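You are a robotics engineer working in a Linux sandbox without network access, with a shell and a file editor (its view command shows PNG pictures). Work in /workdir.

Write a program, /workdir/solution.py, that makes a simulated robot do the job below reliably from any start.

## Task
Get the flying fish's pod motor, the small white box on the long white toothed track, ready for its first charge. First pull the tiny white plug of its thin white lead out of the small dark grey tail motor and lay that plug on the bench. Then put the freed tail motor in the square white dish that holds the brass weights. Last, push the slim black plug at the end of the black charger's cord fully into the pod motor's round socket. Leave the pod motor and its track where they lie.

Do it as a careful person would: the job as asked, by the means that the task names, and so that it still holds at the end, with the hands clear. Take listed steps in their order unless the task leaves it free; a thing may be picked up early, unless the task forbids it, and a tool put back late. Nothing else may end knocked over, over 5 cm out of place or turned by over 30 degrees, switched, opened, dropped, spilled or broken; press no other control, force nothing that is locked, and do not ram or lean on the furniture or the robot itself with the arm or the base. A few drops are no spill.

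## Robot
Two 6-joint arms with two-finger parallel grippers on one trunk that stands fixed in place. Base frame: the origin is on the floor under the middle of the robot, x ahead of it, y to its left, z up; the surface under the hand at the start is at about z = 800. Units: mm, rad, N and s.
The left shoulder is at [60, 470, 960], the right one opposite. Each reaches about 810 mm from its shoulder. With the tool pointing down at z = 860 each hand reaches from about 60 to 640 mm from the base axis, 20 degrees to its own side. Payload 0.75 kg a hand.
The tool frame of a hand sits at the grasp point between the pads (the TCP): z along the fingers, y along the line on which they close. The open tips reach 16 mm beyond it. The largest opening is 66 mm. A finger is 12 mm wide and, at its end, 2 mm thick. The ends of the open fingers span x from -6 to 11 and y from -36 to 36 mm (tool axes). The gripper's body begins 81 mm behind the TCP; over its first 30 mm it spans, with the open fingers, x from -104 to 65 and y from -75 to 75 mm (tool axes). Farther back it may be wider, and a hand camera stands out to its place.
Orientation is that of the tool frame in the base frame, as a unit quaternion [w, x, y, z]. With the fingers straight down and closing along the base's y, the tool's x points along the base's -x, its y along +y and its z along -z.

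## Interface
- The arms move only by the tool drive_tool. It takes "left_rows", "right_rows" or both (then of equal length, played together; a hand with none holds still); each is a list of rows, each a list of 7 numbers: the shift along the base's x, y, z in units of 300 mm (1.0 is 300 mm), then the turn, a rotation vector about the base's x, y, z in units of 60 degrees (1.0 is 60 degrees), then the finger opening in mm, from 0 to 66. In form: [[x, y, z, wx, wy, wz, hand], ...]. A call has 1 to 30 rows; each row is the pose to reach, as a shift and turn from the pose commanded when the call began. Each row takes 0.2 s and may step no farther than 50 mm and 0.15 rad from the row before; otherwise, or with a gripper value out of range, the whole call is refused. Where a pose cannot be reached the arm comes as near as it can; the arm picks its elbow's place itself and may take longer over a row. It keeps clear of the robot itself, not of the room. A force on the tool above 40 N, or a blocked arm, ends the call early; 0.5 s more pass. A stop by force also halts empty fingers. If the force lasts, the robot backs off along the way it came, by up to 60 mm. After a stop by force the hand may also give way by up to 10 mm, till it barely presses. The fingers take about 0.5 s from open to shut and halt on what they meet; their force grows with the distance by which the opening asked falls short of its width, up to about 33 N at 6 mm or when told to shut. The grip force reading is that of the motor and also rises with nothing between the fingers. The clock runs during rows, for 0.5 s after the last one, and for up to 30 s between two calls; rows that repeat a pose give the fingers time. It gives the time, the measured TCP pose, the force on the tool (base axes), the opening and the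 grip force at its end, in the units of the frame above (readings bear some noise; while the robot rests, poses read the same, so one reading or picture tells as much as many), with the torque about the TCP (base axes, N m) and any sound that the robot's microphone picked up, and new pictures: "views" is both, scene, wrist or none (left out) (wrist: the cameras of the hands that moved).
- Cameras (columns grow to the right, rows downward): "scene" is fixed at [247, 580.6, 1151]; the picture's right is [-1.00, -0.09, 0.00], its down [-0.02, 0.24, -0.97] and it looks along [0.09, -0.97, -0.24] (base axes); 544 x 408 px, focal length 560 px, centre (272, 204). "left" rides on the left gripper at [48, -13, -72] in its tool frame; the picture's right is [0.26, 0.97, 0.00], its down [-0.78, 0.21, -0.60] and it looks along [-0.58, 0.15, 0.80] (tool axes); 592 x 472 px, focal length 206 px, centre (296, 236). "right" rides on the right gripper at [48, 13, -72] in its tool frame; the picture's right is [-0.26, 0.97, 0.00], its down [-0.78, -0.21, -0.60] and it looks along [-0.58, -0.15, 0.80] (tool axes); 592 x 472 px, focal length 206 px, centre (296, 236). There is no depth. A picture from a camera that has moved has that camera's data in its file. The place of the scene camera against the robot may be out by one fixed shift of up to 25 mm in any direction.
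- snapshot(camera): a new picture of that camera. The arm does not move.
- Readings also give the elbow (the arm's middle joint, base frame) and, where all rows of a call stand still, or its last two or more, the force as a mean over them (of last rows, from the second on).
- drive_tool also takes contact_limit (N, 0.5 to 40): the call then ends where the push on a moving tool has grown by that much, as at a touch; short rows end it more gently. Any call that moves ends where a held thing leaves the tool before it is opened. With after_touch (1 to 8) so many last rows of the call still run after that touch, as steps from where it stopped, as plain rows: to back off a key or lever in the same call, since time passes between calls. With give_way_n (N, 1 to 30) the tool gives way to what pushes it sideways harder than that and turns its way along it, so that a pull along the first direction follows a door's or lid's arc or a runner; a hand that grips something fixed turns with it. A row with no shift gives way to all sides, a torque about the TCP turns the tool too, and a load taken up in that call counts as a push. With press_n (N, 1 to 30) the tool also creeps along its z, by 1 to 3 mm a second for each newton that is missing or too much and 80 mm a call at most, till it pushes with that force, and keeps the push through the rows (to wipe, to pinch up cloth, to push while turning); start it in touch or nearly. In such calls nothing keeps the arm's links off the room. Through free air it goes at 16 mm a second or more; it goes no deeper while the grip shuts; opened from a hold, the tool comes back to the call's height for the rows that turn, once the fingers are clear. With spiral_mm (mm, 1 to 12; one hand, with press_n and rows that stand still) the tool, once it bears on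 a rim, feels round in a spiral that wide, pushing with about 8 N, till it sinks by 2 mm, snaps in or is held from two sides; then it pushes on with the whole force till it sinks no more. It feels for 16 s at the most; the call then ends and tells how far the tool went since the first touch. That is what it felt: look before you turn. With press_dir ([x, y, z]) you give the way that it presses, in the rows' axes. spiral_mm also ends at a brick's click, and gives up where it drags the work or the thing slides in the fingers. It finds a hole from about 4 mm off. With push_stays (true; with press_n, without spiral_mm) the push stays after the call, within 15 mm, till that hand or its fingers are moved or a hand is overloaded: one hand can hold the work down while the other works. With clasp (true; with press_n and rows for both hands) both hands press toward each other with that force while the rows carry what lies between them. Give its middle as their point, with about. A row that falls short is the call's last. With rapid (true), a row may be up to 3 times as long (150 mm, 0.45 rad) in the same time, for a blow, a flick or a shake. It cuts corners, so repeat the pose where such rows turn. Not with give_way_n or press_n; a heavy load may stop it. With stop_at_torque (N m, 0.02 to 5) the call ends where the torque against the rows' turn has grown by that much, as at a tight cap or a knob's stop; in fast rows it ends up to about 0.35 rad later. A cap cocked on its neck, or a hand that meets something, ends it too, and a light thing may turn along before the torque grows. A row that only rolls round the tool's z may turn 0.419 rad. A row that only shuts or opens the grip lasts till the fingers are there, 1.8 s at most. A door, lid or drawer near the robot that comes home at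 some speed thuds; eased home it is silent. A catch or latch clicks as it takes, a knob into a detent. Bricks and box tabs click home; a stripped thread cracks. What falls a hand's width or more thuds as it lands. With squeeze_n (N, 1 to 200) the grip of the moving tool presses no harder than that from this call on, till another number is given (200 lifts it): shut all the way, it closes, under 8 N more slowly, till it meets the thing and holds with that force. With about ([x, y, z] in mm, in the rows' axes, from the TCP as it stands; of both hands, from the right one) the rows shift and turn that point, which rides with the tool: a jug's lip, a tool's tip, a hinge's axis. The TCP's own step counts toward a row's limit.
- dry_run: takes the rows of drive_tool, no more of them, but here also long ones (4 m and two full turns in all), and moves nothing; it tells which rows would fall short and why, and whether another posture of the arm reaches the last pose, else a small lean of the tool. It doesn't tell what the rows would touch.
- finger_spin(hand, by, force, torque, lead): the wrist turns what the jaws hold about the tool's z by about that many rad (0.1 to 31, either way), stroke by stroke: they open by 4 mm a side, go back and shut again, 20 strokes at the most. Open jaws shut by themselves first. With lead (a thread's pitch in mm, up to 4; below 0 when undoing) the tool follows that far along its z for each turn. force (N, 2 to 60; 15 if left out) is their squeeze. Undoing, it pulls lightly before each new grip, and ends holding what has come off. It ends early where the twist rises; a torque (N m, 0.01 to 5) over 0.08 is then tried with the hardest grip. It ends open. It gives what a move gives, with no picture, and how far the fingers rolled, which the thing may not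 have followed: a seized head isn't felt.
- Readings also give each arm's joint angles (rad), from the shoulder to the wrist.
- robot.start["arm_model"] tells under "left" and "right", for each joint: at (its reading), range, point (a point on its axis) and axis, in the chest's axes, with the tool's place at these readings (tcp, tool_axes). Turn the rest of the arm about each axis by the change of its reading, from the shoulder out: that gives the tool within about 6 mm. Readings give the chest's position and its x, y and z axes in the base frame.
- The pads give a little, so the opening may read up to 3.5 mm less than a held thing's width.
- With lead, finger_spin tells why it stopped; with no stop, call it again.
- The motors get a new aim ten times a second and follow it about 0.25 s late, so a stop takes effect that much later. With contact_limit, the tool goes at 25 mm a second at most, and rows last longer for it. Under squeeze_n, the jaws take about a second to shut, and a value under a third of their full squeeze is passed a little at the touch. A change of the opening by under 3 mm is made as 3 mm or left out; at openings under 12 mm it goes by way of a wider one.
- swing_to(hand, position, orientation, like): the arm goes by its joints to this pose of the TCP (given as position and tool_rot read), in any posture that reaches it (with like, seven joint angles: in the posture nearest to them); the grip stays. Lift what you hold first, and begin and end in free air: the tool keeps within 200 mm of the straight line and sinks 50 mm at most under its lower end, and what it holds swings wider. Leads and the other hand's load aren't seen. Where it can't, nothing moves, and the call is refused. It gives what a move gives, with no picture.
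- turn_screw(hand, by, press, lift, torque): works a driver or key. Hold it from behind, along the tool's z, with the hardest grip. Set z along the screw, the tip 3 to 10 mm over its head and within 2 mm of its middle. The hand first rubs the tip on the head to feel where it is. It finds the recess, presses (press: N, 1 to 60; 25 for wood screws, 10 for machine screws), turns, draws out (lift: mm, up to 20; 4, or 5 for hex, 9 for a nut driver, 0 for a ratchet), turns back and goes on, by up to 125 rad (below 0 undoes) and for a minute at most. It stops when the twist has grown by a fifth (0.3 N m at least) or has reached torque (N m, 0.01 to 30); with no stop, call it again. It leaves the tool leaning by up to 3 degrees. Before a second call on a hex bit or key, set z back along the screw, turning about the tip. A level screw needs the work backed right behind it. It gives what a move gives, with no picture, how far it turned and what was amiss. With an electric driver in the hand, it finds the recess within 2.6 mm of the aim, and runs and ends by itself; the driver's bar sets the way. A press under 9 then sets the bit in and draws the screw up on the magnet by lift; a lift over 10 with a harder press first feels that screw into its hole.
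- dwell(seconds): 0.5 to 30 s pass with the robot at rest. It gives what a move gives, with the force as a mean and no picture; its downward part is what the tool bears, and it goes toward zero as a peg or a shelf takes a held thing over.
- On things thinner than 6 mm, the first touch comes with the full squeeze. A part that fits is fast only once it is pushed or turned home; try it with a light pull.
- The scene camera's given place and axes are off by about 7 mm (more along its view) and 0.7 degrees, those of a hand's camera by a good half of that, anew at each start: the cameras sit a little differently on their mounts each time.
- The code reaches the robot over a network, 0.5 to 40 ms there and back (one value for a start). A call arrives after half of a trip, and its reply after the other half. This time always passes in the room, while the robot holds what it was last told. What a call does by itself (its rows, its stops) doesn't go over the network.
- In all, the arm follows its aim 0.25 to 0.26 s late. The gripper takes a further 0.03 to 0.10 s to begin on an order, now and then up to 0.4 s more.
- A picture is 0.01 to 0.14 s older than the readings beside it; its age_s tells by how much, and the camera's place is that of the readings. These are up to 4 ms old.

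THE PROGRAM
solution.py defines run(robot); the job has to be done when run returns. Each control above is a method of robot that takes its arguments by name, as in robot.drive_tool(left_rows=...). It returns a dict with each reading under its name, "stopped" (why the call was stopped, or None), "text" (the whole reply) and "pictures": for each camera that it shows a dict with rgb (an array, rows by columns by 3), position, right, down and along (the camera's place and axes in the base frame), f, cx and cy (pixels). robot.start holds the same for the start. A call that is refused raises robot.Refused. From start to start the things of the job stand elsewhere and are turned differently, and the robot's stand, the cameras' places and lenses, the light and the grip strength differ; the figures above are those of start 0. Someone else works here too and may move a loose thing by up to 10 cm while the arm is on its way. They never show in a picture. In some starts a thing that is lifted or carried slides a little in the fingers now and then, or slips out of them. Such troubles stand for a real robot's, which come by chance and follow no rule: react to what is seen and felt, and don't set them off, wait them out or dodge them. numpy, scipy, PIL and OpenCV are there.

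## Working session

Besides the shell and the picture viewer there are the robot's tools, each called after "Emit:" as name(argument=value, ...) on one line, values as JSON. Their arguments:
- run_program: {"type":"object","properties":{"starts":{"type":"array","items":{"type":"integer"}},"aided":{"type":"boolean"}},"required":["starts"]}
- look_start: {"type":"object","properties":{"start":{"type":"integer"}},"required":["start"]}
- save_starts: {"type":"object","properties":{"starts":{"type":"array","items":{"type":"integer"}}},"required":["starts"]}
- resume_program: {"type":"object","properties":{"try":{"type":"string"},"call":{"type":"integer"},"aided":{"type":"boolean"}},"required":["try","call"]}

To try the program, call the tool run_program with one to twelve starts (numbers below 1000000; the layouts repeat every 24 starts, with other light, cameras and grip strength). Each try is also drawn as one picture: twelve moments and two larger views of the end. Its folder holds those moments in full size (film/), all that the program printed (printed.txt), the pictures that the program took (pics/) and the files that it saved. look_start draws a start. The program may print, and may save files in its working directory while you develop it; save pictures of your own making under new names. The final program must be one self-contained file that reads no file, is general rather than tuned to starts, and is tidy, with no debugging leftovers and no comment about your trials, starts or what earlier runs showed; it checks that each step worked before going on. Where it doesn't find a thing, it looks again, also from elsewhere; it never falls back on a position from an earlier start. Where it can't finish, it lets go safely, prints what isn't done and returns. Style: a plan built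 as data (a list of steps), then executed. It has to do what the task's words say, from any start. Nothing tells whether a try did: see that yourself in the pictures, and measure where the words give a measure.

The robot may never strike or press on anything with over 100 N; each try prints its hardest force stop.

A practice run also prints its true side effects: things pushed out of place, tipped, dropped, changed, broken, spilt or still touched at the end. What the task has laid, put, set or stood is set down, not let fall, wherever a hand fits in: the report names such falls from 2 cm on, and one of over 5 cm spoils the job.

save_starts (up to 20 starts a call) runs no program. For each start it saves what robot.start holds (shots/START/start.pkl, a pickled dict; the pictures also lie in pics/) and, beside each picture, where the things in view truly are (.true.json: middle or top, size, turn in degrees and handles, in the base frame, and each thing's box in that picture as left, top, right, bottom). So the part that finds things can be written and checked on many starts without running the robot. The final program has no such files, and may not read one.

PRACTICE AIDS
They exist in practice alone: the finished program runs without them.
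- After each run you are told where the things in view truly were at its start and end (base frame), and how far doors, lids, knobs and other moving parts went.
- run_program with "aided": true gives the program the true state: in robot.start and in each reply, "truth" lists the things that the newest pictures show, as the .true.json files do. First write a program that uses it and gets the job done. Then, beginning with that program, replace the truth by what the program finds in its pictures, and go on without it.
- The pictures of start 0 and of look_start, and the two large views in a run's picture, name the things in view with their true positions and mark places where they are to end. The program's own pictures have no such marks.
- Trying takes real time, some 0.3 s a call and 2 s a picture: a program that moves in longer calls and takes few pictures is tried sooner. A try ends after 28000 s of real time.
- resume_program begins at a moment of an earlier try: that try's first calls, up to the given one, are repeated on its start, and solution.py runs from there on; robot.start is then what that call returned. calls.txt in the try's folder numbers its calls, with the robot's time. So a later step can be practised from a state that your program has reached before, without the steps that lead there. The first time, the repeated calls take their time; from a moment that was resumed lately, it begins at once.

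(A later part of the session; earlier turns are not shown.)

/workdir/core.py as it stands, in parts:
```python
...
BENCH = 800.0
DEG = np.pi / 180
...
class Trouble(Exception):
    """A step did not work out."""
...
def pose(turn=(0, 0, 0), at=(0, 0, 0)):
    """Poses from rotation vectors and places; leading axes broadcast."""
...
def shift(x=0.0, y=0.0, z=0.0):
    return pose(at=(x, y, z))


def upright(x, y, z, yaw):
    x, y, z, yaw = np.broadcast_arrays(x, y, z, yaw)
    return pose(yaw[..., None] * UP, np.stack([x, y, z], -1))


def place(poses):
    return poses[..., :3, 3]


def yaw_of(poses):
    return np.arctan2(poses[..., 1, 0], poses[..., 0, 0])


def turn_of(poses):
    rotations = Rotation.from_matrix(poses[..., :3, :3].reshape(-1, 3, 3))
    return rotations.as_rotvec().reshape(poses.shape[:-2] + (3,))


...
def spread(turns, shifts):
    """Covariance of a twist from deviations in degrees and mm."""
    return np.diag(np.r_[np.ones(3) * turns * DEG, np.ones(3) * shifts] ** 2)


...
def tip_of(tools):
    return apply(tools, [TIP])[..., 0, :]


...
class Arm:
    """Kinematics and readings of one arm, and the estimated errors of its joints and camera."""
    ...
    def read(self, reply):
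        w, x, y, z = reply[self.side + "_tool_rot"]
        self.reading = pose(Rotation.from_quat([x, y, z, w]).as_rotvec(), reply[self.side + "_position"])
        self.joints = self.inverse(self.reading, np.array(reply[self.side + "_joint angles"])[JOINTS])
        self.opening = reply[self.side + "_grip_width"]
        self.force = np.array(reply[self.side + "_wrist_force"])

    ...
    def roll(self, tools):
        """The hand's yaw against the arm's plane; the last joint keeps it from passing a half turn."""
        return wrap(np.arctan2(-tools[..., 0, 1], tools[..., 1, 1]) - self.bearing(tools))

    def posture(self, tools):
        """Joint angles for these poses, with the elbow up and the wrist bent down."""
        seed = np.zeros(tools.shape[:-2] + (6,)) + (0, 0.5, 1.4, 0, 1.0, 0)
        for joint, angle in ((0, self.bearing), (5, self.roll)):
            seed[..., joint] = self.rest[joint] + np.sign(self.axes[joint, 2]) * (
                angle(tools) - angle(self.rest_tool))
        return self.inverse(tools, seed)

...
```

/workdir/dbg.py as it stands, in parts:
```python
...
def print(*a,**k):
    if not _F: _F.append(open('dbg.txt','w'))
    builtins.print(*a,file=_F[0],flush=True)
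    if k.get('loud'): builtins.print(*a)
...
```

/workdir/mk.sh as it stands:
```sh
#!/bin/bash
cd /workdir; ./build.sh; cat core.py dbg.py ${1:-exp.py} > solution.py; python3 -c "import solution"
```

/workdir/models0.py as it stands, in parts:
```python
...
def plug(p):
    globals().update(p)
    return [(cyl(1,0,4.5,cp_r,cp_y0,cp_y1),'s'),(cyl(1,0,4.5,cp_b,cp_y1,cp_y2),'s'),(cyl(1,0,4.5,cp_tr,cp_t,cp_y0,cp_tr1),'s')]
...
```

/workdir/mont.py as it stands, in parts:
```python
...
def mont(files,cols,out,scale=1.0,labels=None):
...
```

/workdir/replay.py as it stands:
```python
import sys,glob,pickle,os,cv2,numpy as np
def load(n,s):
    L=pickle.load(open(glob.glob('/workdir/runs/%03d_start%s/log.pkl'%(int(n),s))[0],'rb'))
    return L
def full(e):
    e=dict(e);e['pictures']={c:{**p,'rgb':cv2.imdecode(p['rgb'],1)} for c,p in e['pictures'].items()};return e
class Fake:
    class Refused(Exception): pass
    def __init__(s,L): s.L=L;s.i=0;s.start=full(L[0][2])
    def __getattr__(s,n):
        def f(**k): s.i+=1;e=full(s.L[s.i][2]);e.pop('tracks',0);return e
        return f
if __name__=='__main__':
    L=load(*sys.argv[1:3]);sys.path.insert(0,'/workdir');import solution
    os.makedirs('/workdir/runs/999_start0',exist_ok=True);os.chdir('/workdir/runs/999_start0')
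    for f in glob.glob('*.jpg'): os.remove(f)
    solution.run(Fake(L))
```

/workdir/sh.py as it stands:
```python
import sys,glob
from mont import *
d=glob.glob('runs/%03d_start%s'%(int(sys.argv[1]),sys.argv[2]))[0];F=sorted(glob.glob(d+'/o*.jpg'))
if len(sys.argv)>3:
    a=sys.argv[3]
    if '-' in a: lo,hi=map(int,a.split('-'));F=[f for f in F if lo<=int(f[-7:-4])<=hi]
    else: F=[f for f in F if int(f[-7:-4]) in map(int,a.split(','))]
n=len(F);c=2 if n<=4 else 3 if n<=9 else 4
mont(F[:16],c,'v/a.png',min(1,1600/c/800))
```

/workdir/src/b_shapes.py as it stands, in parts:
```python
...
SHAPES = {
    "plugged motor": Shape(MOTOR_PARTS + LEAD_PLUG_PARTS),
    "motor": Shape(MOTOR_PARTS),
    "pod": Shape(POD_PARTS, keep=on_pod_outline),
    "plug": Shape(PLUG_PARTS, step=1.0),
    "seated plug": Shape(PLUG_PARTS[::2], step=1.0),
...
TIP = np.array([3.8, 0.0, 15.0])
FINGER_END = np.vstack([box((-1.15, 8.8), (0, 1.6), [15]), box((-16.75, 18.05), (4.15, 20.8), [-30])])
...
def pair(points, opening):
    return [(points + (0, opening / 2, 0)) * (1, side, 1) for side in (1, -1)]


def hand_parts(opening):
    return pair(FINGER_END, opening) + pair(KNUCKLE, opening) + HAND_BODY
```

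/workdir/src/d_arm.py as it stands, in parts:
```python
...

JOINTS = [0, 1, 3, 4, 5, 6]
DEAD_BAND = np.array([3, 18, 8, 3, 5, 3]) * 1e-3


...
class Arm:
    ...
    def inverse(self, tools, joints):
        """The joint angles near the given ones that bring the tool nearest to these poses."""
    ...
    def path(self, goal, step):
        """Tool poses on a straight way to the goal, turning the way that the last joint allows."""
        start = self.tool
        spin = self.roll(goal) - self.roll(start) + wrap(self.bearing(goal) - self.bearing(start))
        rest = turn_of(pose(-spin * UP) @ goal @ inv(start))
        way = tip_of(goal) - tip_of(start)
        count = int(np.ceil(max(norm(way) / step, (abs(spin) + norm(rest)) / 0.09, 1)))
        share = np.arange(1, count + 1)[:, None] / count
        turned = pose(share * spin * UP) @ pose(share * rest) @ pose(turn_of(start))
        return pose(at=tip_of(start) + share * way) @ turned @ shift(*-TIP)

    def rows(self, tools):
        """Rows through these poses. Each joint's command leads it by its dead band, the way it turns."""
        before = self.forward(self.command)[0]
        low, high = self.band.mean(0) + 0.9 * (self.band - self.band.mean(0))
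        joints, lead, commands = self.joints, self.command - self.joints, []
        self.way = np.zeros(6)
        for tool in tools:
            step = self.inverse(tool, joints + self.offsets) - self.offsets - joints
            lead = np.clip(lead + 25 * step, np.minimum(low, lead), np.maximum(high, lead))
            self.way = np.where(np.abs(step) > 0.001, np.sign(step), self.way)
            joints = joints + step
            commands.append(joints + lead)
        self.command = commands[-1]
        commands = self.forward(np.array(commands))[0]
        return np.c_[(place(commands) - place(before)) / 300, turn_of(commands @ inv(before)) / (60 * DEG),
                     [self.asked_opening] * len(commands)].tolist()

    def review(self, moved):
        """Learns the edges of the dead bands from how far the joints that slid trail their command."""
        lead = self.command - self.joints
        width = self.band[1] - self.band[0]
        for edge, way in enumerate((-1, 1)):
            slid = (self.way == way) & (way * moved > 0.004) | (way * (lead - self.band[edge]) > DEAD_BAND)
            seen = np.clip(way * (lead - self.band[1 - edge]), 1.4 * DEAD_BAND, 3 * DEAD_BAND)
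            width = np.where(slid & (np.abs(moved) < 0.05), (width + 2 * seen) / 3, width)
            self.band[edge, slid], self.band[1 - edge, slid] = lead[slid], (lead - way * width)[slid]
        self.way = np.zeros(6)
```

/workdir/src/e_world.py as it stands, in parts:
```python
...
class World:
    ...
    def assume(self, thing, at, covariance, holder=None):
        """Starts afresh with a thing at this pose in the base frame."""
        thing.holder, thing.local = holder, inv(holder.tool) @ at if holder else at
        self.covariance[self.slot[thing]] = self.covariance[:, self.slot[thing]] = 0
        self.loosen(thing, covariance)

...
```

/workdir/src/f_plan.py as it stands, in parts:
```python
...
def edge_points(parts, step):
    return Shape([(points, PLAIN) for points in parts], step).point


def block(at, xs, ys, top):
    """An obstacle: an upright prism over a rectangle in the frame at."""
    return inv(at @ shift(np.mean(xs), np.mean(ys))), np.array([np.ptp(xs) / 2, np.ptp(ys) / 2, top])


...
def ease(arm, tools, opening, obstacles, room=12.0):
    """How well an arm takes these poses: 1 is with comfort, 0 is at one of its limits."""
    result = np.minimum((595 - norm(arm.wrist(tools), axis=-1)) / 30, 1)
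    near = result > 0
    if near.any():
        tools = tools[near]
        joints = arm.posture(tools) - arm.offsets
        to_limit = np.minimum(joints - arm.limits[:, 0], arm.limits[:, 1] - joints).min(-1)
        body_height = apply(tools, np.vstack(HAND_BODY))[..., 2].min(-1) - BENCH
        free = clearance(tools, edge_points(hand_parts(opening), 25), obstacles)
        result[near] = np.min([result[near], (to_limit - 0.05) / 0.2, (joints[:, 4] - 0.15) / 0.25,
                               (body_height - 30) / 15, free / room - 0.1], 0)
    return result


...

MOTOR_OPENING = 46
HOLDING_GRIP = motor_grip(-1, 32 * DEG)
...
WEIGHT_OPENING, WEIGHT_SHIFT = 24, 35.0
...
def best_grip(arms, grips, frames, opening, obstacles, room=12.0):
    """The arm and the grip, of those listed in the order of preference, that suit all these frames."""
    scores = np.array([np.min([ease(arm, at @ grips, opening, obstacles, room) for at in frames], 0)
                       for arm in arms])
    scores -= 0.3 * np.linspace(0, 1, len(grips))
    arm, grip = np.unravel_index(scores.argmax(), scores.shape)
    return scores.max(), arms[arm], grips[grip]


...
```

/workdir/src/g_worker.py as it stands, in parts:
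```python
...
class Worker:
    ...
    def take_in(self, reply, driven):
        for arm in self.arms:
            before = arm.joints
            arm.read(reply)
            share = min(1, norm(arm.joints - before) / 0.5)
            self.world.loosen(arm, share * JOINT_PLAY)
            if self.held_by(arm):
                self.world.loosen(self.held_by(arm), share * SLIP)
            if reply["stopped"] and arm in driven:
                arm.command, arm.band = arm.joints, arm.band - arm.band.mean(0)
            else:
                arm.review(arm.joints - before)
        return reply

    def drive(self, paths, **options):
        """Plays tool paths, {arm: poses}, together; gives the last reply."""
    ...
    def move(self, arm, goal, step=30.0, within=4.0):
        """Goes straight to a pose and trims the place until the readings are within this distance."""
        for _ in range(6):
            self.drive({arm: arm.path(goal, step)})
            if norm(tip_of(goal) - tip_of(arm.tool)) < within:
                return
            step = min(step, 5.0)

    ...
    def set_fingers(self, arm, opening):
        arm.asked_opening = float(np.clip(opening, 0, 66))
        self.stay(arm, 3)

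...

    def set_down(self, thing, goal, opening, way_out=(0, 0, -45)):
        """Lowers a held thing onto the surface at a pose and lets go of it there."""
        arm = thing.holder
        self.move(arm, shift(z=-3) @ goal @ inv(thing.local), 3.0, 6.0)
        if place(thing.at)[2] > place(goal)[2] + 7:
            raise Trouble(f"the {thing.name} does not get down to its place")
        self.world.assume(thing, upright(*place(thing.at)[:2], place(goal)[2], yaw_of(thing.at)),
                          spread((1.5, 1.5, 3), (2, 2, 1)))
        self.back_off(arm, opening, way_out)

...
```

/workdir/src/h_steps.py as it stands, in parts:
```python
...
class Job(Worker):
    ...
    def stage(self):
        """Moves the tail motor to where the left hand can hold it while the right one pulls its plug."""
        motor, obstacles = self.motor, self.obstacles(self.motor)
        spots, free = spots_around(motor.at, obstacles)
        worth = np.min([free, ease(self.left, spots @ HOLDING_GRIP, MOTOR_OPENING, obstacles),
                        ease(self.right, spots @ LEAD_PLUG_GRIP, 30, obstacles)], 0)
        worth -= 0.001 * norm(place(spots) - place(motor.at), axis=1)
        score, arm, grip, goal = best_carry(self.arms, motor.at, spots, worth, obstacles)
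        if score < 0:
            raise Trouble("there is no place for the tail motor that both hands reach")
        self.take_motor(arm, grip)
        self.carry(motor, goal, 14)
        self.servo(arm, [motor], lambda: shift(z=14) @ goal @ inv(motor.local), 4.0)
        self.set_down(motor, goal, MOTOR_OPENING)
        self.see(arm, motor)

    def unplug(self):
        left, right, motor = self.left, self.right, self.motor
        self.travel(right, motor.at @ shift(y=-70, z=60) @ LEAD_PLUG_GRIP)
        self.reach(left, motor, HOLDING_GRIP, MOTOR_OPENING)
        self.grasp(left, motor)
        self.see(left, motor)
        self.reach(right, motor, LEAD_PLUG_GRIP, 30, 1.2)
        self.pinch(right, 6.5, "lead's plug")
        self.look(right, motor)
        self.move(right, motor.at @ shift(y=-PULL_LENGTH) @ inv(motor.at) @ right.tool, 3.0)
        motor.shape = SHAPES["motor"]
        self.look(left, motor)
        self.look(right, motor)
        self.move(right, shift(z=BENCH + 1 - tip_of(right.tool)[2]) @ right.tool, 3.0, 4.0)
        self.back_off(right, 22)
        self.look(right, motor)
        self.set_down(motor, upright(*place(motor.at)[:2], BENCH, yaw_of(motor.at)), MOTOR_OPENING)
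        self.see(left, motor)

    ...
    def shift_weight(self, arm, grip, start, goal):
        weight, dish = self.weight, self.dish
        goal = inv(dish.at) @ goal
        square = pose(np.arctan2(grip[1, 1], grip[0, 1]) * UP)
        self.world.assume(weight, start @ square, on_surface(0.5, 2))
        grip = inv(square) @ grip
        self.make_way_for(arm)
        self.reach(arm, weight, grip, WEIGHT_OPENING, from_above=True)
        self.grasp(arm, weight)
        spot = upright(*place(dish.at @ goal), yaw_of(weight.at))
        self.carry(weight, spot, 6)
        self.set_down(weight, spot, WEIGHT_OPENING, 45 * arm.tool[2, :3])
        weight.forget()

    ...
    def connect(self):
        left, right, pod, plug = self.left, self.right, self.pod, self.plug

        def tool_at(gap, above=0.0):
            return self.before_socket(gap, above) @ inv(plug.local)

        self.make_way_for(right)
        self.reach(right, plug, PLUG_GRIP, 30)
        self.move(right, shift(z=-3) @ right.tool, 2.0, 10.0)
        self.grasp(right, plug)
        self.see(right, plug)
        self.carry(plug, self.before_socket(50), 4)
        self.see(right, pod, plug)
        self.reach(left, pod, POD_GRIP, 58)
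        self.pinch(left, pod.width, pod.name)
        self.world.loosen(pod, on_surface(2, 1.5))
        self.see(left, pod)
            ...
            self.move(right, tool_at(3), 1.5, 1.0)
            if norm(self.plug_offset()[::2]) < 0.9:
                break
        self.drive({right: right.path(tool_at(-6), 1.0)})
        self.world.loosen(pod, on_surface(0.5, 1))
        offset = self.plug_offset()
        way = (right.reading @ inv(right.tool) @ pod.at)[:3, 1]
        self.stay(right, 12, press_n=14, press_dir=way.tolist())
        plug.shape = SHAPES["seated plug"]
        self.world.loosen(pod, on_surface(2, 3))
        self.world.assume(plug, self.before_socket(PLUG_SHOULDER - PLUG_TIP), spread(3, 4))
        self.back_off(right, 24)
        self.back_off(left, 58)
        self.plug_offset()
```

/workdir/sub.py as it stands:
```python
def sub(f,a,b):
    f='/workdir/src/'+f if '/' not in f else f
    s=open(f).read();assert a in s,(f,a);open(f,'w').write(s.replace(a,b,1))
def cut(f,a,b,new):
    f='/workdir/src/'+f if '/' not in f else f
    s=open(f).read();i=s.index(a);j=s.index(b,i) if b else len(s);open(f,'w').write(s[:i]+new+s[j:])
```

```bash
cd /workdir; cut -c1-140 runs/011_start0/dbg.txt | sed -n '14,125p' | awk '/ mv /{ $0=$0; gsub(/  +/," ")}1'; python3 sh.py 11 0 40-99
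```

```text
  5 look l | dish d330 q0.79 s0.83 e1.7/0.3 m0
    search pod motor ('q0.88 s1.00 m1', array([344.3, -24.3, 801.1]), -1)
    search charger plug ('q0.55 s1.00 m0', array([ 482. , -152.3,  800. ]), -175)
  6 look r | pod  d339 q0.87 s0.76 e2.7/0.3 m1 | dish d380 q0.80 s0.73 e1.6/0.6 m3
    search charger plug ('q0.70 s1.00 m0', array([ 359.9, -262.2,  800. ]), -1)
== stage
 7 mv l n10 t27 [294.8 283.8 994.7] err [-0.2 1.8 9.7] [-0.8 -0.3 0.2] F [ 9. -10. 4.] w 66.1
 8 mv l n2 t28 [295.9 282.9 981.1] err [ 0.9 0.9 -3.9] [ 0.7 0.4 -0.2] F [1. 0. 8.] w 66.1
 9 mv l n1 t29 [295.2 280.4 987.4] err [ 0.2 -1.6 2.4] [-0.4 -0.2 0.1] F [ 2. -2. -8.] w 66.1
 10 mv r n26 t35 [ 478.5 -152.1 889.4] err [-2.9 -0.9 -5.6] [-1.2 0.6 -0.1] F [2. 2. 6.] w 45.9
 11 mv r n2 t36 [ 481.3 -151.7 892.5] err [-0.1 -0.6 -2.5] [-0.2 0.2 0. ] F [ 2. 3. -6.] w 45.9
 12 mv r n2 t37 [ 480.4 -151.5 859. ] err [-1. -0.4 1.3] [-0.1 0.1 -0.3] F [4. 1. 5.] w 45.9
 13 look r | tail d166 q0.62 s1.00 e3.2/1.3 m2 | pod  d253 q0.67 s0.72 e1.3/1.3 m7
 14 mv r n6 t40 [ 482.9 -133.4 819.6] err [ 0.4 0.4 -0.7] [-0.3 0.1 0.1] F [-12. -9. 4.] w 45.9
 15 look r | tail d126 q0.63 s1.00 e0.6/0.4 m1
 16 mv r n1 t42 [ 482.5 -132.9 816.1] err [-0.4 -0.8 -0.6] [ 0.1 -0.1 0.1] F [5. 1. 4.] w 45.9
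 17 mv r n1 t43 [ 483.4 -131.8 816.8] err [0.5 0.3 0.1] [ 0.2 -0. -0. ] F [-16. -9. 2.] w 45.9
 18 look r | tail d124 q0.64 s1.00 e0.7/0.5 m1
 19 fingers r 0 -> 21.0 33.2 [ 484.2 -130.4  817.6] F [-14. -10.   2.]
 20 mv r n1 t46 [ 482.9 -129.9 829.9] err [-1.3 0.5 -1.6] [0. 0.4 0. ] F [-2. -1. -9.] w 21.0
 21 mv r n9 t49 [ 407.4 -115.7 834.8] err [1.7 1.1 3.3] [ 0.9 -0.6 -0.2] F [-13. -11. 1.] w 21.0
 22 look r | tail d124 q0.64 s0.83 e0.6/1.1 m0
 23 mv r n7 t52 [ 405.2 -115.7 817.8] err [-1.3 1.4 3.4] [ 0.2 -0.3 0. ] F [1. 1. 8.] w 21.0
 24 fingers r 46 -> 46.2 0.1 [ 404.2 -115.9  814.7] F [1. 2. 5.]
 25 mv r n6 t55 [ 419.2 -131.2 855.7] err [ 1.7 -1.1 0.4] [0.1 0.2 0.1] F [ -0. 0. -10.] w 46.2
 26 look r | tail d164 q0.65 s1.00 e2.8/1.7 m1
== unplug
 27 mv r n2 t58 [ 418. -133.8 895.2] err [-1.1 -1.3 0.2] [-0.1 -0.3 -0. ] F [-0. 0. -8.] w 46.2
 28 mv r n4 t59 [ 480.1 -195.8 889.5] err [-1.9 1.5 -5.5] [0.2 0.4 0.3] F [-21. -7. -1.] w 46.2
 29 mv r n2 t60 [ 484.3 -197.6 897.9] err [ 2.3 -0.2 2.9] [-0.3 -0. -0.3] F [ 0. 1. -8.] w 46.2
 30 mv r n2 t61 [ 481.8 -198.4 865.9] err [-0.3 -1.1 -4.5] [-0.3 0.2 -0. ] F [4. 0. 5.] w 46.2
 31 mv r n1 t62 [ 482.7 -196.5 874.5] err [0.6 0.9 4. ] [ 0.3 -0.1 -0.2] F [13. 4. -5.] w 46.2
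 32 mv r n1 t63 [ 482.7 -197.4 870.4] err [ 0.6 -0.1 0. ] [ 0.2 -0.1 0.2] F [0. 0. 5.] w 46.2
 34 mv l n53 t75 [ 386.5 -101. 897.7] err [-2.7 -0.8 2.7] [ 0.4 -1.2 0.3] F [-8. 15. 1.] w 45.9
 35 mv l n2 t76 [388.7 -98.1 854.2] err [-0.4 2.2 -0.8] [ 0.3 0.2 -0. ] F [ 0. -3. 5.] w 45.9
 36 look l | tail d154 q0.61 s1.00 e1.9/1.1 m1 | pod  d168 q0.86 s0.75 e0.2/0.4 m1 | char d232 q0.79 s1.00 e2.4/0.4 m2
 37 mv l n6 t80 [ 403.9 -115.5 821.7] err [-0.3 -0.1 1. ] [-0. -0.4 -0.1] F [-14. 25. 1.] w 45.9
 38 look l | tail d119 q0.57 s1.00 e0.6/1.1 m5 | pod  d154 q0.73 s0.62 e0.8/0.3 m1 | char d203 q0.66 s1.00 e0.6/0.2 m0
 39 mv l n2 t82 [ 405.7 -116.7 816.6] err [-0.1 0.9 -1.1] [0.1 0.4 0.1] F [-10. 17. 3.] w 45.9
 40 mv l n1 t83 [ 406.4 -118. 818.9] err [ 0.6 -0.4 1.3] [ 0. -0.2 0.1] F [ 3. -3. -0.] w 45.9
 41 mv l n1 t84 [ 406.6 -118.3 817.6] err [ 0.8 -0.7 -0. ] [-0.1 -0.1 0.1] F [ 12. -22. -1.] w 45.9
 42 look l | tail d114 q0.59 s1.00 e0.6/0.4 m1 | char d199 q0.63 s1.00 e0.9/0.2 m1
 43 fingers l 0 -> 21.0 33.0 [ 407.  -118.   817.6] F [ 3. -4. -0.]
 44 look l | tail d114 q0.58 s0.83 e0.3/1.3 m1 | char d200 q0.66 s1.00 e0.4/0.1 m0
 45 mv r n2 t88 [ 480.8 -198.4 892.2] err [-0.6 -0.1 -2.8] [-0.1 0.3 0.3] F [-1. 0. -8.] w 30.2
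 46 mv r n2 t90 [ 452.7 -165.9 896.9] err [ 1.4 -0.6 1.9] [-0.1 -0.2 -0.3] F [22. 9. -2.] w 30.2
 47 mv r n2 t91 [ 450. -166.5 850.4] err [-1.3 -1.2 0.6] [ 0. -0.1 -0.2] F [2. 0. 5.] w 30.2
 48 look r | tail d173 q0.59 s0.75 e3.9/2.4 m6
 49 mv r n1 t93 [ 451.4 -164.8 849. ] err [-0.6 -0.2 -0.4] [-0.2 -0.3 0.1] F [-18. -8. 2.] w 30.2
 50 look r | tail d173 q0.61 s0.74 e0.9/0.4 m1
 51 mv r n6 t96 [ 436.7 -147. 815.9] err [0.8 0.8 0.1] [ 0.4 0. -0.2] F [3. 1. 5.] w 30.2
 52 look r | tail d133 q0.64 s0.71 e2.8/1.0 m5
 53 mv r n1 t98 [ 434.3 -146.5 812.3] err [-0.1 -0.4 -0.7] [0. 0.3 0.2] F [19. 8. -7.] w 30.2
 54 look r | tail d128 q0.65 s0.70 e0.7/0.4 m2
 55 mv r n1 t100 [ 434.5 -146.2 812.5] err [ 0.1 0.1 -1. ] [ 0. -0.1 -0.1] F [18. 8. -6.] w 30.2
 56 mv r n1 t101 [ 435.4 -146.6 814.7] err [ 1. -0.3 1.2] [-0.4 -0.2 0. ] F [-1. -0. -8.] w 30.2
 57 mv r n1 t102 [ 434.9 -145.7 814.4] err [0.5 0.7 0.9] [ 0.2 -0.3 0.3] F [12. 6. -0.] w 30.2
 58 mv r n1 t102 [ 433.8 -146. 812.5] err [-0.6 0.3 -1. ] [0.1 0.4 0. ] F [1. 2. 4.] w 30.2
 59 mv r n1 t103 [ 433.4 -146. 811.9] err [-1. 0.3 -1.5] [-0.1 0.3 -0.1] F [ 1. 1. -8.] w 30.2
 60 mv r n1 t104 [ 433.7 -146. 812.5] err [-0.7 0.3 -0.9] [ 0.1 0.3 -0. ] F [ 1. 3. -8.] w 30.2
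 61 look r | tail d128 q0.64 s0.71 e0.4/0.3 m0
 62 mv r n1 t106 [ 436.5 -145.3 817. ] err [2.2 0.9 2.8] [-0. -0.5 -0.1] F [ 8. 4. -6.] w 30.2
 63 mv r n2 t107 [ 433.9 -145.4 813.6] err [-0.3 0.8 -0.6] [ 0.3 -0.1 -0. ] F [2. 1. 2.] w 30.2
 64 mv r n1 t108 [ 435.8 -145.9 814.9] err [1.5 0.3 0.6] [-0.1 -0.3 -0.3] F [-15. -8. 2.] w 30.2
 65 mv r n1 t109 [ 434.1 -146.5 815.6] err [-0.2 -0.4 1.3] [-0.1 0. 0.2] F [-5. -1. 3.] w 30.2
 66 mv r n1 t110 [ 434.1 -146.3 812.6] err [-0.2 -0.1 -1.7] [ 0.2 -0.2 -0. ] F [6. 4. 3.] w 30.2
 67 mv r n1 t111 [ 434. -145.8 814.5] err [-0.3 0.3 0.2] [ 0.2 0.1 -0.1] F [-15. -9. 2.] w 30.2
 68 look r | tail d129 q0.65 s0.71 e0.3/0.1 m0
   ! 69 None ['heard: pop']
 69 fingers r 0 -> 5.9 33.8 [ 434.3 -146.   814.7] F [-13.  -8.   1.]
 70 look r | tail d129 q0.63 s0.58 e0.6/0.3 m1
 71 mv r n12 t118 [ 459.5 -172.4 815.7] err [ 1.3 -0.9 2.2] [ 0.2 -0.3 0. ] F [-18. -7. 2.] w 5.9
 72 look l | tail d114 q0.56 s0.82 e0.3/0.4 m0 | char d202 q0.69 s1.00 e0.5/0.2 m0
 73 look r | tail d149 q0.64 s0.58 e2.2/0.9 m3 | char d193 q0.51 s1.00 e4.3/0.7 m15
 74 mv r n6 t122 [ 463.5 -172.7 805.6] err [1.3 0.1 4.6] [ 0.3 -0.1 -0.3] F [ 8. 2. 10.] w 5.9
 75 mv r n2 t123 [ 463.7 -172.6 805.4] err [1.6 0.1 4.4] [ 0.3 -0.2 -0.5] F [13. -0. 17.] w 6.2
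 76 mv r n2 t124 [ 463.5 -172.7 805.4] err [1.4 0.1 4.4] [ 0.1 -0.2 0.1] F [-12. -10. 13.] w 5.9
 77 mv r n2 t125 [ 463.5 -172.7 805.3] err [1.4 0.1 4.3] [ 0.3 -0.3 0.3] F [-8. -9. 18.] w 6.2
 78 mv r n2 t126 [ 463.8 -172.6 805.2] err [1.7 0.2 4.2] [ 0.5 -0.1 -0.2] F [11. -3. 23.] w 6.2
 79 mv r n2 t127 [ 463.8 -172.5 805. ] err [1.7 0.3 4. ] [ 0.4 0. -0.6] F [-1. -8. 26.] w 6.2
 80 fingers r 22 -> 21.3 0.1 [ 467.7 -169.1  805.4] F [14.  1. 22.]
 81 mv r n6 t131 [ 477.8 -187.8 830.6] err [ -5.9 0.6 -12.2] [-1.3 0.4 1.3] F [-1. 1. -8.] w 22.1
 82 mv r n3 t132 [ 483.8 -187.9 842.8] err [ 0.1 0.5 -0.1] [-0.4 0.3 -0. ] F [-1. 0. -8.] w 22.1
 83 look r | tail d186 q0.65 s0.58 e1.4/0.8 m2 | char d218 q0.62 s1.00 e1.4/0.2 m1
 84 mv l n3 t134 [ 408.1 -116.7 817.1] err [-0.3 -0.7 3.9] [-0.1 -0.2 -0.2] F [ 14. -23. 1.] w 21.0
 85 fingers l 46 -> 46.2 0.0 [ 406.2 -115.4  812.7] F [ 5. -9. -1.]
 86 mv l n6 t138 [386.2 -94.7 835.9] err [ -3.1 3.2 -14.7] [1.5 0.8 0. ] F [ 8. -14. -6.] w 46.2
 87 mv l n4 t139 [393. -99.4 853. ] err [ 3.7 -1.5 2.4] [-0.3 -0.6 -0. ] F [ 3. -4. -6.] w 46.2
 88 look l | tail d154 q0.60 s1.00 e1.4/2.3 m1 | pod  d167 q0.86 s0.76 e2.0/0.2 m1 | char d236 q0.79 s1.00 e1.9/0.4 m1
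== make_room
 89 mv l n2 t142 [ 395. -103.3 899.4] err [ 1.4 -3.4 4.4] [-0.2 -0.2 -0.1] F [-0. 3. -9.] w 46.2
 91 mv l n54 t154 [296.1 282.7 993.2] err [1.1 0.7 8.2] [-2. -3.1 -1.3] F [10. -9. 3.] w 46.2
 92 mv l n2 t155 [294.8 279.5 982.9] err [-0.2 -2.5 -2.1] [0.2 0.6 0.2] F [-8. 8. -6.] w 46.2
 93 mv r n2 t156 [ 486.7 -188. 895.7] err [-1. -0.3 0.7] [-0.1 -0.2 0.1] F [13. 5. -5.] w 65.8
 95 mv r n55 t169 [382.5 -91.5 927.8] err [-39.1 -53.6 -7.2] [-0.2 -1.3 -2.3] F [-3. -0. -5.] w 65.8
 96 mv r n14 t172 [ 323.3 -156.3 864.4] err [ -98.4 -118.3 -70.6] [-1.4 1.6 1.3] F [ 8. 12. -3.] w 65.8
ply = self.take_in(self.robot.drive_tool(views="none", **rows, **options), paths)
                         ~~~~~~~~~~~~~~~~~~~~~^^^^^^^^^^^^^^^^^^^^^^^^^^^^^^^^^
  File "solution.py", line 1244, in f
    o=getattr(s.r,name)(**kw);s.keep(name,kw,o)
           ~~~~~~~~~~~~^^
Refused: row 1 steps farther than a row can; nothing moved

est pod motor [345.6 -24.3 800.3] -1.1
est dish [454.  -19.3 799.6] 94.4
est tail motor [ 407.9 -117.6  800.8] 45.3
est charger plug [ 361.8 -262.1  799.7] -0.8
offsets [array([ 1.3, -0.7,  1.7, -1.9, -2.4, -1.4]), array([-1.6, -0.2, -0.1,  3.1,  2.7,  0.3])] calls 98 real 114
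```

View /workdir/v/a.png

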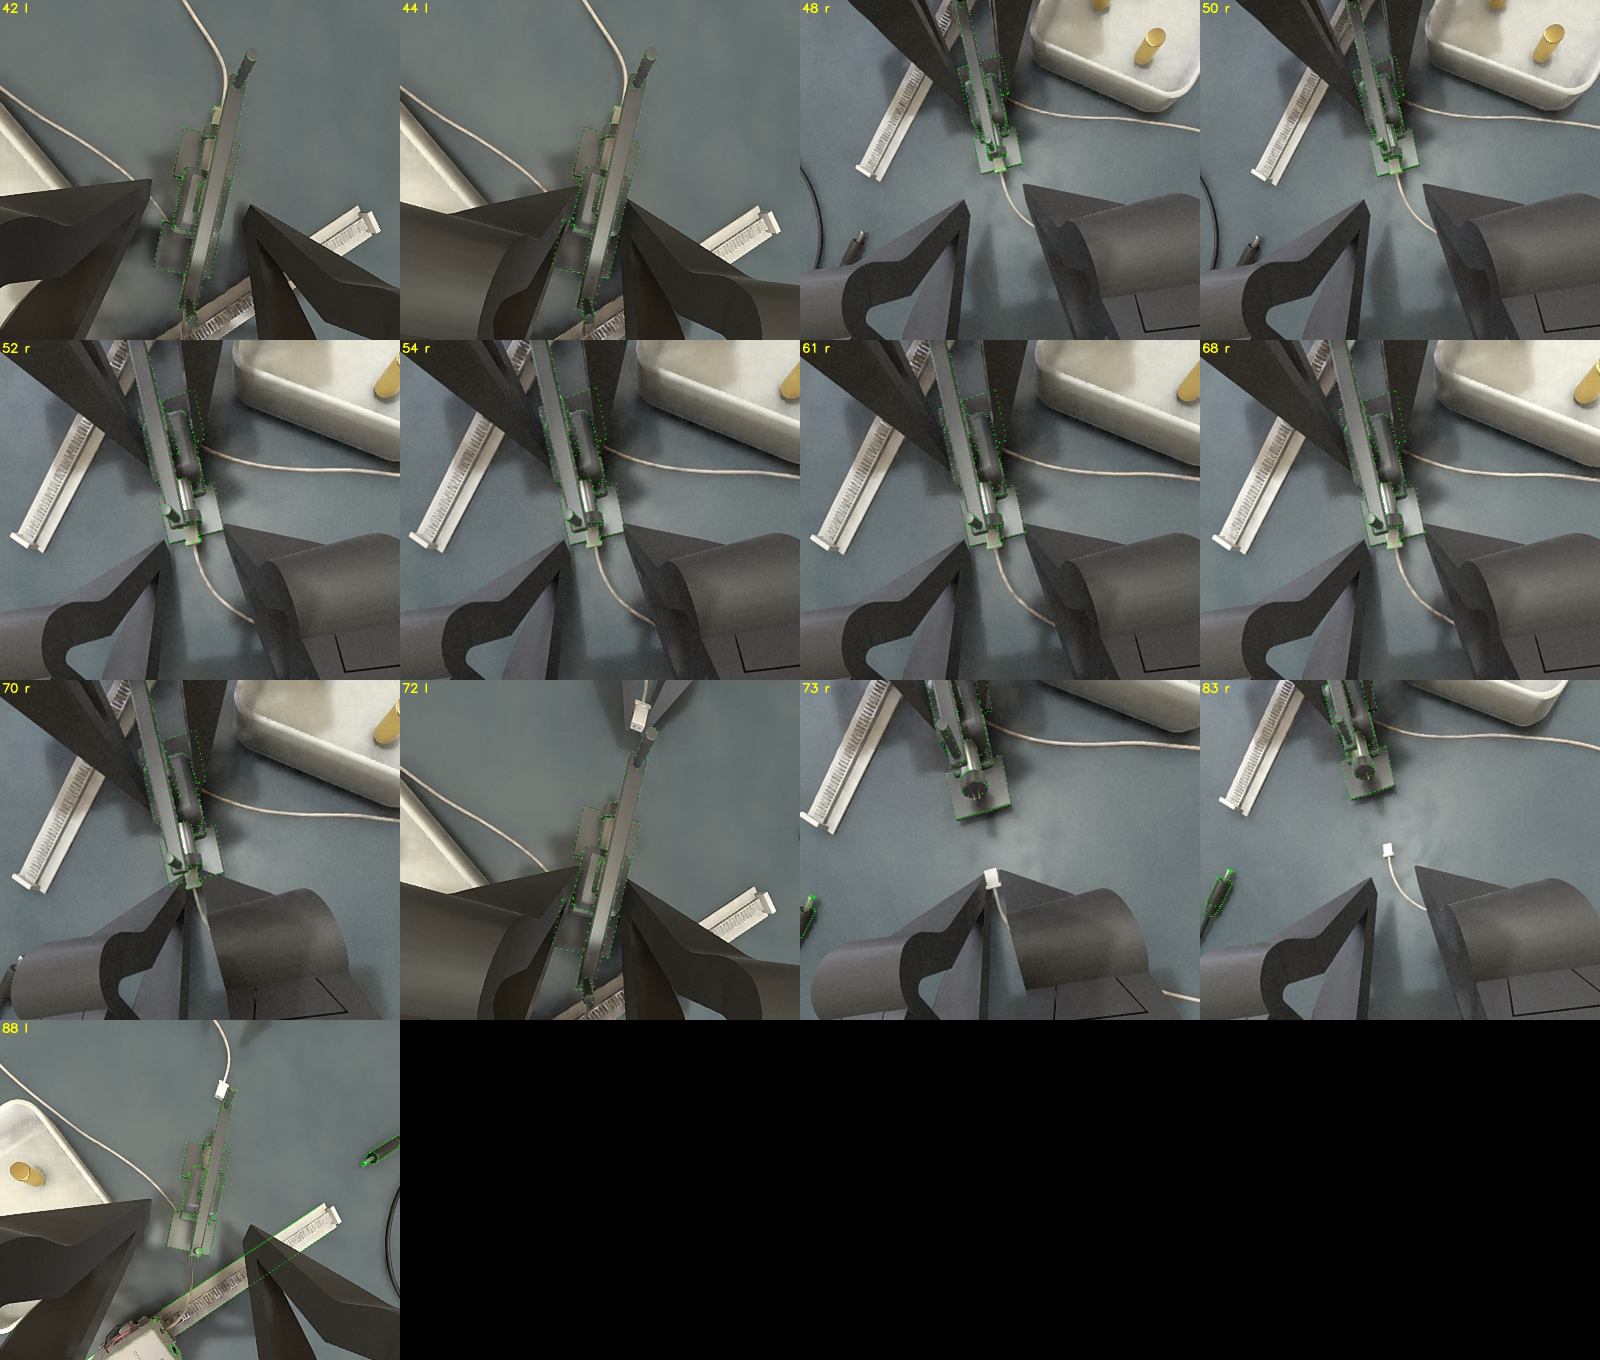

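```bash
cd /workdir; python3 - <<'E'
from core import *
from replay import *
np.set_printoptions(precision=2,suppress=True,linewidth=220)
L=load(11,0);a=Arm('right',full(L[0][2]));print(a.limits.T)
for i in range(92,98):
    n,kw,e=L[i];print(i,len(kw.get('right_rows',[])),e['right_joint angles'],e['right_position'],[l for l in e['text'].split('\n') if not l.startswith(('left','right_','chest','clock'))])
a.read(L[93][2]);c=a.reading
for i in (94,95):
    for r in np.array(L[i][1]['right_rows'])[::4]:
        new=pose(r[3:6]*60*DEG)@pose(turn_of(c));new[:3,3]=place(c)+r[:3]*300;print(tip_of(new),new[:3,2],a.roll(new).round(2),a.posture(new))
    r=np.array(L[i][1]['right_rows'])[-1];new=pose(r[3:6]*60*DEG)@pose(turn_of(c));new[:3,3]=place(c)+r[:3]*300;c=new
E
python3 - <<'E'
from mont import *
import glob
mont(sorted(glob.glob('/workdir/runs/011_start0/film/*.png'))[2:],4,'/workdir/v/a.png',0.7)
E
```

```text
[[-3.05 -1.82  0.03 -3.05 -1.83 -3.05]
 [ 3.05  1.22  3.11  3.05  2.2   3.05]]
92 0 [0.382, 0.796, 0.0, 1.124, 0.508, 1.407, 1.042] [496.9, -190.9, 851.2] []
93 3 [0.384, 0.737, 0.0, 1.077, 0.503, 1.496, 1.098] [496.5, -190.6, 897.1] ["right joints allow a turn about the tool's z of: [1.92, -4.014]"]
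94 29 [0.846, 1.04, 0.0, 0.428, -0.243, 1.977, -0.691] [442.1, -104.1, 906.0] ["right joints allow a turn about the tool's z of: [3.665, -2.269]"]
95 28 [0.935, 0.386, 0.0, 1.452, -0.155, 1.091, -2.69] [378.5, -83.6, 942.8] ["right joints allow a turn about the tool's z of: [5.76, -0.349]"]
96 15 [0.934, 0.232, 0.0, 1.915, -0.126, 0.826, -2.749] [320.6, -149.2, 879.2] ["right joints allow a turn about the tool's z of: [5.76, -0.175]"]
97 29 [0.934, -0.15, 0.0, 2.601, -0.106, 0.475, -2.731] [215.6, -275.7, 839.9] ["right joints allow a turn about the tool's z of: [2.094, -0.349]"]
[ 483.22 -178.12  860.39] [-0.38  0.34 -0.86] -1.12 [0.4  0.83 1.   0.48 1.56 1.06]
[ 477.2  -166.66  862.75] [-0.45  0.18 -0.88] -0.87 [0.47 0.97 0.71 0.38 1.79 0.9 ]
[ 462.31 -159.55  863.63] [-0.45  0.03 -0.89] -0.63 [0.54 1.03 0.58 0.28 1.92 0.68]
[ 445.5  -160.15  863.29] [-0.41 -0.14 -0.9 ] -0.37 [0.62 1.01 0.6  0.13 1.95 0.4 ]
[ 435.9  -153.56  865.85] [-0.32 -0.26 -0.91] -0.12 [0.7  0.99 0.62 0.   1.95 0.13]
[ 431.59 -142.06  869.76] [-0.21 -0.34 -0.92] 0.13 [ 0.77  0.97  0.65 -0.11  1.92 -0.14]
[ 432.12 -126.73  875.03] [-0.08 -0.37 -0.92] 0.39 [ 0.83  0.95  0.67 -0.21  1.86 -0.41]
[ 434.98 -113.12  880.05] [ 0.02 -0.37 -0.93] 0.6 [ 0.87  0.93  0.69 -0.27  1.8  -0.61]
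[ 445.79 -102.56  922.75] [ 0.14 -0.32 -0.94] 0.68 [ 0.89  0.86  0.67 -0.32  1.77 -0.69]
[ 417.22 -111.22  895.86] [ 0.19 -0.3  -0.94] 0.92 [ 0.93  0.69  1.08 -0.33  1.51 -0.86]
[ 401.08 -113.48  893.23] [ 0.26 -0.21 -0.94] 1.21 [ 0.96  0.55  1.32 -0.35  1.31 -1.1 ]
[ 392.58 -109.18  893.02] [ 0.3  -0.11 -0.95] 1.53 [ 0.97  0.46  1.47 -0.35  1.14 -1.38]
[ 389.31 -106.33  894.24] [ 0.32 -0.01 -0.95] 1.87 [ 0.96  0.4   1.56 -0.32  1.02 -1.71]
[385.1  -97.81 896.38] [ 0.3   0.07 -0.95] 2.21 [ 0.95  0.37  1.6  -0.26  0.95 -2.08]
[383.96 -84.91 920.1 ] [ 0.28  0.15 -0.95] 2.56 [ 0.93  0.34  1.57 -0.17  0.94 -2.48]
```

View /workdir/v/a.png

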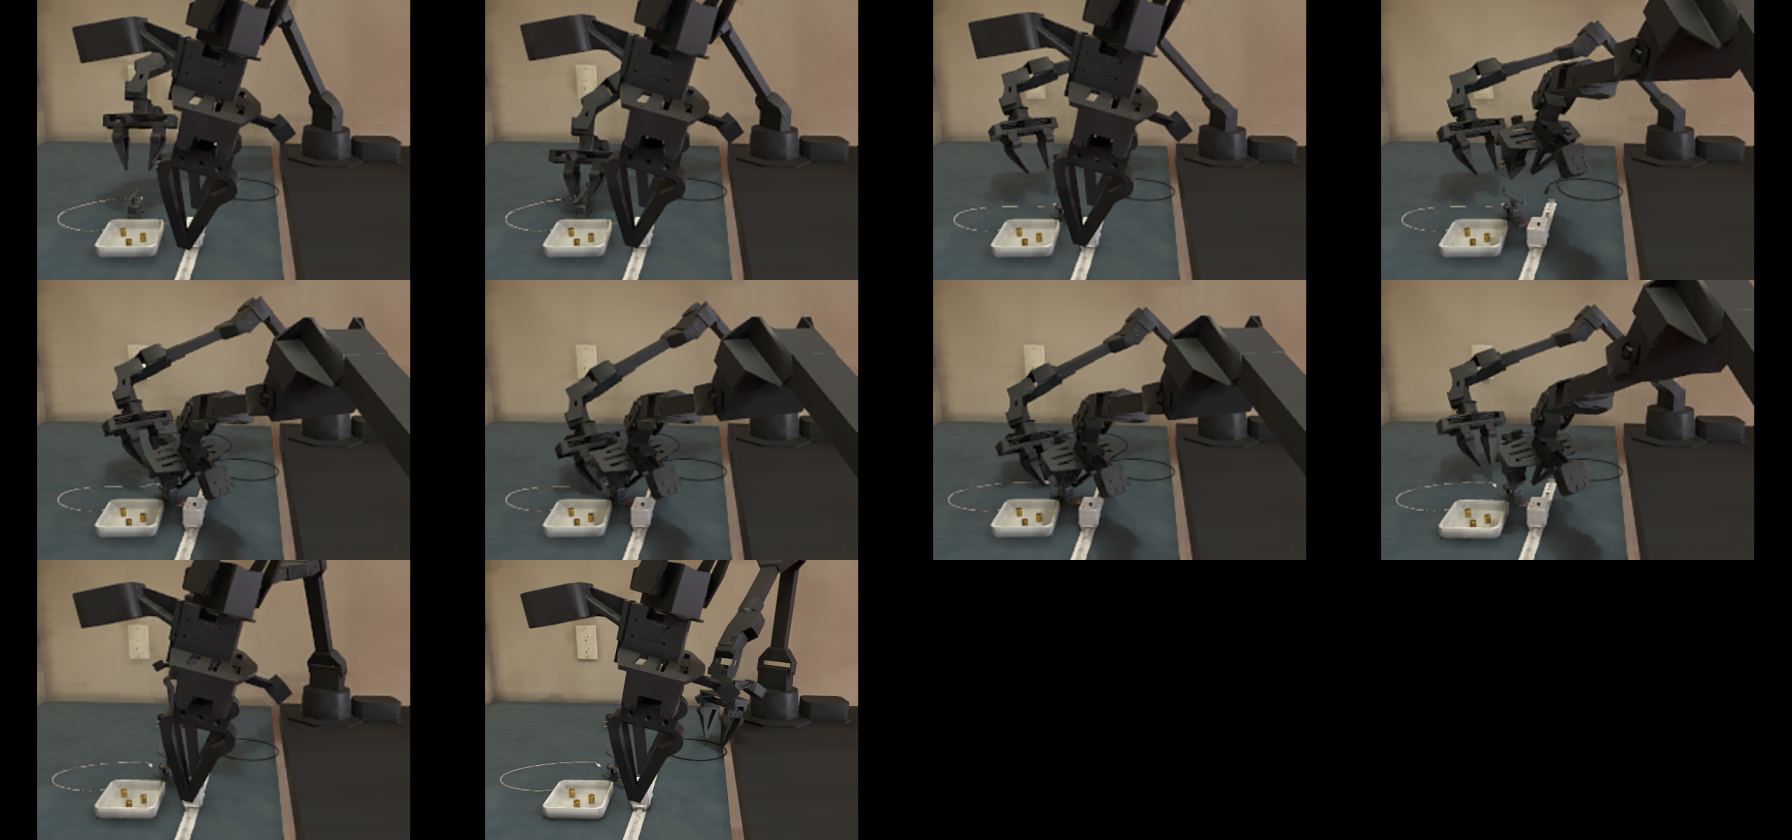

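```bash
cd /workdir; python3 - <<'E'
import cv2,glob,numpy as np
F=sorted(glob.glob('/workdir/runs/011_start0/film/*.png'));I=[cv2.imread(f,0).astype('f4') for f in F];print(I[0].shape)
t=I[0][315:370,130:200]
for f,i in zip(F,I):
    r=cv2.matchTemplate(i[305:380,120:210],t,cv2.TM_CCOEFF_NORMED);y,x=np.unravel_index(r.argmax(),r.shape);print(f[-12:],x-10,y-10,r.max().round(3))
E
```

```text
(400, 640)
lm/00_0s.png 0 0 1.0
m/01_17s.png 0 0 0.963
m/02_35s.png 0 0 0.964
m/03_46s.png 0 0 0.963
m/04_63s.png 0 0 0.962
m/05_75s.png 0 0 0.961
m/06_91s.png 0 0 0.96
/07_103s.png 0 0 0.96
/08_124s.png 0 0 0.96
/09_138s.png 0 2 0.938
/10_169s.png 0 2 0.94
/11_178s.png 0 2 0.952
```

```bash
cd /workdir; python3 - <<'E'
from sub import *
f='d_arm.py'
sub(f,"JOINTS = [0, 1, 3, 4, 5, 6]\n","JOINTS = [0, 1, 3, 4, 5, 6]\nWRIST_REACH = 595.0\n")
sub(f,'''        return pose(at=tip_of(start) + share * way) @ turned @ shift(*-TIP)
''','''        tools = pose(at=tip_of(start) + share * way) @ turned @ shift(*-TIP)
        wrist = self.wrist(tools)
        tools[:, :2, 3] -= wrist[:, :2] * np.maximum(1 - WRIST_REACH / norm(wrist, axis=1), 0)[:, None]
        return tools
''')
cut(f,"        self.way = np.zeros(6)\n        for tool in tools:","        self.command = commands[-1]",'''        self.way, play = np.zeros(6), np.zeros(6)
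        for tool in tools:
            step = self.inverse(tool, joints + self.offsets) - self.offsets - joints
            joints, play = joints + step, np.clip(play + step / 0.0012, -1, 1)
            self.way = np.where(np.abs(play) == 1, play, self.way)
            lead = np.select([play == 1, play == -1], [np.maximum(lead, high), np.minimum(lead, low)], lead)
            commands.append(joints + lead)
''')
sub(f," & (way * moved > 0.004) | (way * (lead - self.band[edge]) > DEAD_BAND)"," & (way * moved > 0.004)")
sub(f,'''    def review(self, moved):
        """Learns the edges of the dead bands from how far the joints that slid trail their command."""
''','''    def rebase(self):
        """Notes that the robot has set the command to where the arm stands."""
        self.command, self.band = self.joints, self.band - self.band.mean(0)

    def review(self, moved):
        """Learns the edges of the dead bands from how far the joints that slid trail their command."""
''')
f='f_plan.py'
sub(f,"(595 - norm","(WRIST_REACH - norm")
sub(f,"MOTOR_OPENING = 46","MOTOR_OPENING = 40")
sub(f,"edge_points(hand_parts(opening), 25), obstacles)","hand_points(opening), obstacles)")
sub(f,"def block(","""def hand_points(opening):
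    return np.vstack([edge_points(hand_parts(opening), 30), edge_points(pair(FINGER_END, opening), 8)])


def block(""")
sub(f,'''    scores -= 0.3 * np.linspace(0, 1, len(grips))
''','''    turns = np.array([np.abs(arm.roll(frames[0] @ grips) - arm.roll(arm.tool)) for arm in arms])
    scores *= 1 - 0.2 * np.linspace(0, 1, len(grips)) - 0.04 * turns
''')
f='g_worker.py'
sub(f,'''            if reply["stopped"] and arm in driven:
                arm.command, arm.band = arm.joints, arm.band - arm.band.mean(0)
''','''            if reply["stopped"] and arm in driven:
                arm.rebase()
''')
sub(f,'''            if norm(tip_of(goal) - tip_of(arm.tool)) < within:
                return
''','''            miss = norm(tip_of(goal) - tip_of(arm.tool))
            if miss < within:
                return
            if miss > 45:
                raise Trouble(f"the {arm.side} arm does not follow")
''')
cut(f,"    def set_down(",None,'''    def lower(self, arm, goal):
        """Goes down to a pose that lies just beyond a touch, without pressing on."""
        self.drive({arm: arm.path(goal, 3.0)})
        if tip_of(arm.tool)[2] > tip_of(goal)[2] + 6:
            self.drive({arm: arm.path(goal, 3.0)})

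    def set_down(self, thing, goal, opening):
        """Lowers a held thing onto the surface at a pose and lets go of it there."""
        arm = thing.holder
        self.lower(arm, shift(z=-3) @ goal @ inv(thing.local))
        if place(thing.at)[2] > place(goal)[2] + 7:
            raise Trouble(f"the {thing.name} does not get down to its place")
        self.world.assume(thing, upright(*place(thing.at)[:2], place(goal)[2], yaw_of(thing.at)),
                          spread((1.5, 1.5, 3), (2, 2, 1)))
        self.back_off(arm, opening)

    def back_off(self, arm, opening):
        """Opens the fingers, lifts them out and draws them back."""
        self.set_fingers(arm, opening)
        self.move(arm, shift(z=25) @ arm.tool, 6.0, 8.0)
        self.move(arm, arm.tool @ shift(z=-35), 12.0, 12.0)
''')
f='h_steps.py'
sub(f,"self.set_down(weight, spot, WEIGHT_OPENING, 45 * arm.tool[2, :3])","self.set_down(weight, spot, WEIGHT_OPENING)")
sub(f,"self.move(right, shift(z=BENCH + 1 - tip_of(right.tool)[2]) @ right.tool, 3.0, 4.0)","self.lower(right, shift(z=BENCH + 1 - tip_of(right.tool)[2]) @ right.tool)")
sub(f,"self.move(right, shift(z=-3) @ right.tool, 2.0, 10.0)","self.lower(right, shift(z=-3) @ right.tool)")
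sub(f,"LEAD_PLUG_GRIP, 30, 1.2)","LEAD_PLUG_GRIP, 26)")
sub(f,"LEAD_PLUG_GRIP, 30, obstacles","LEAD_PLUG_GRIP, 26, obstacles")
sub(f,"        plug.shape = SHAPES[\"seated plug\"]\n","        right.rebase()\n        plug.shape = SHAPES[\"seated plug\"]\n")
E
./mk.sh
cat > d.sh <<'E'
#!/bin/bash
# d.sh RUN START [from to] : compact debug log
f=$(printf "/workdir/runs/%03d_start%s/dbg.txt" $1 $2)
awk -v a=${3:-0} -v b=${4:-9999} '{ if ($1+0>0) n=$1+0; if (n>=a && n<=b) print }' $f | sed -E 's/ +/ /g; s/\[ /[/g; s/ \]/]/g; s/(err \[[^]]*\]) \[[^]]*\]/\1/; s/\.([] ])/\1/g; s/array//g' | cut -c1-${W:-130} | { if [ -n "$Q" ]; then grep -v ' mv '; else cat; fi; }
E
chmod +x d.sh
```

```text
(no output)
```

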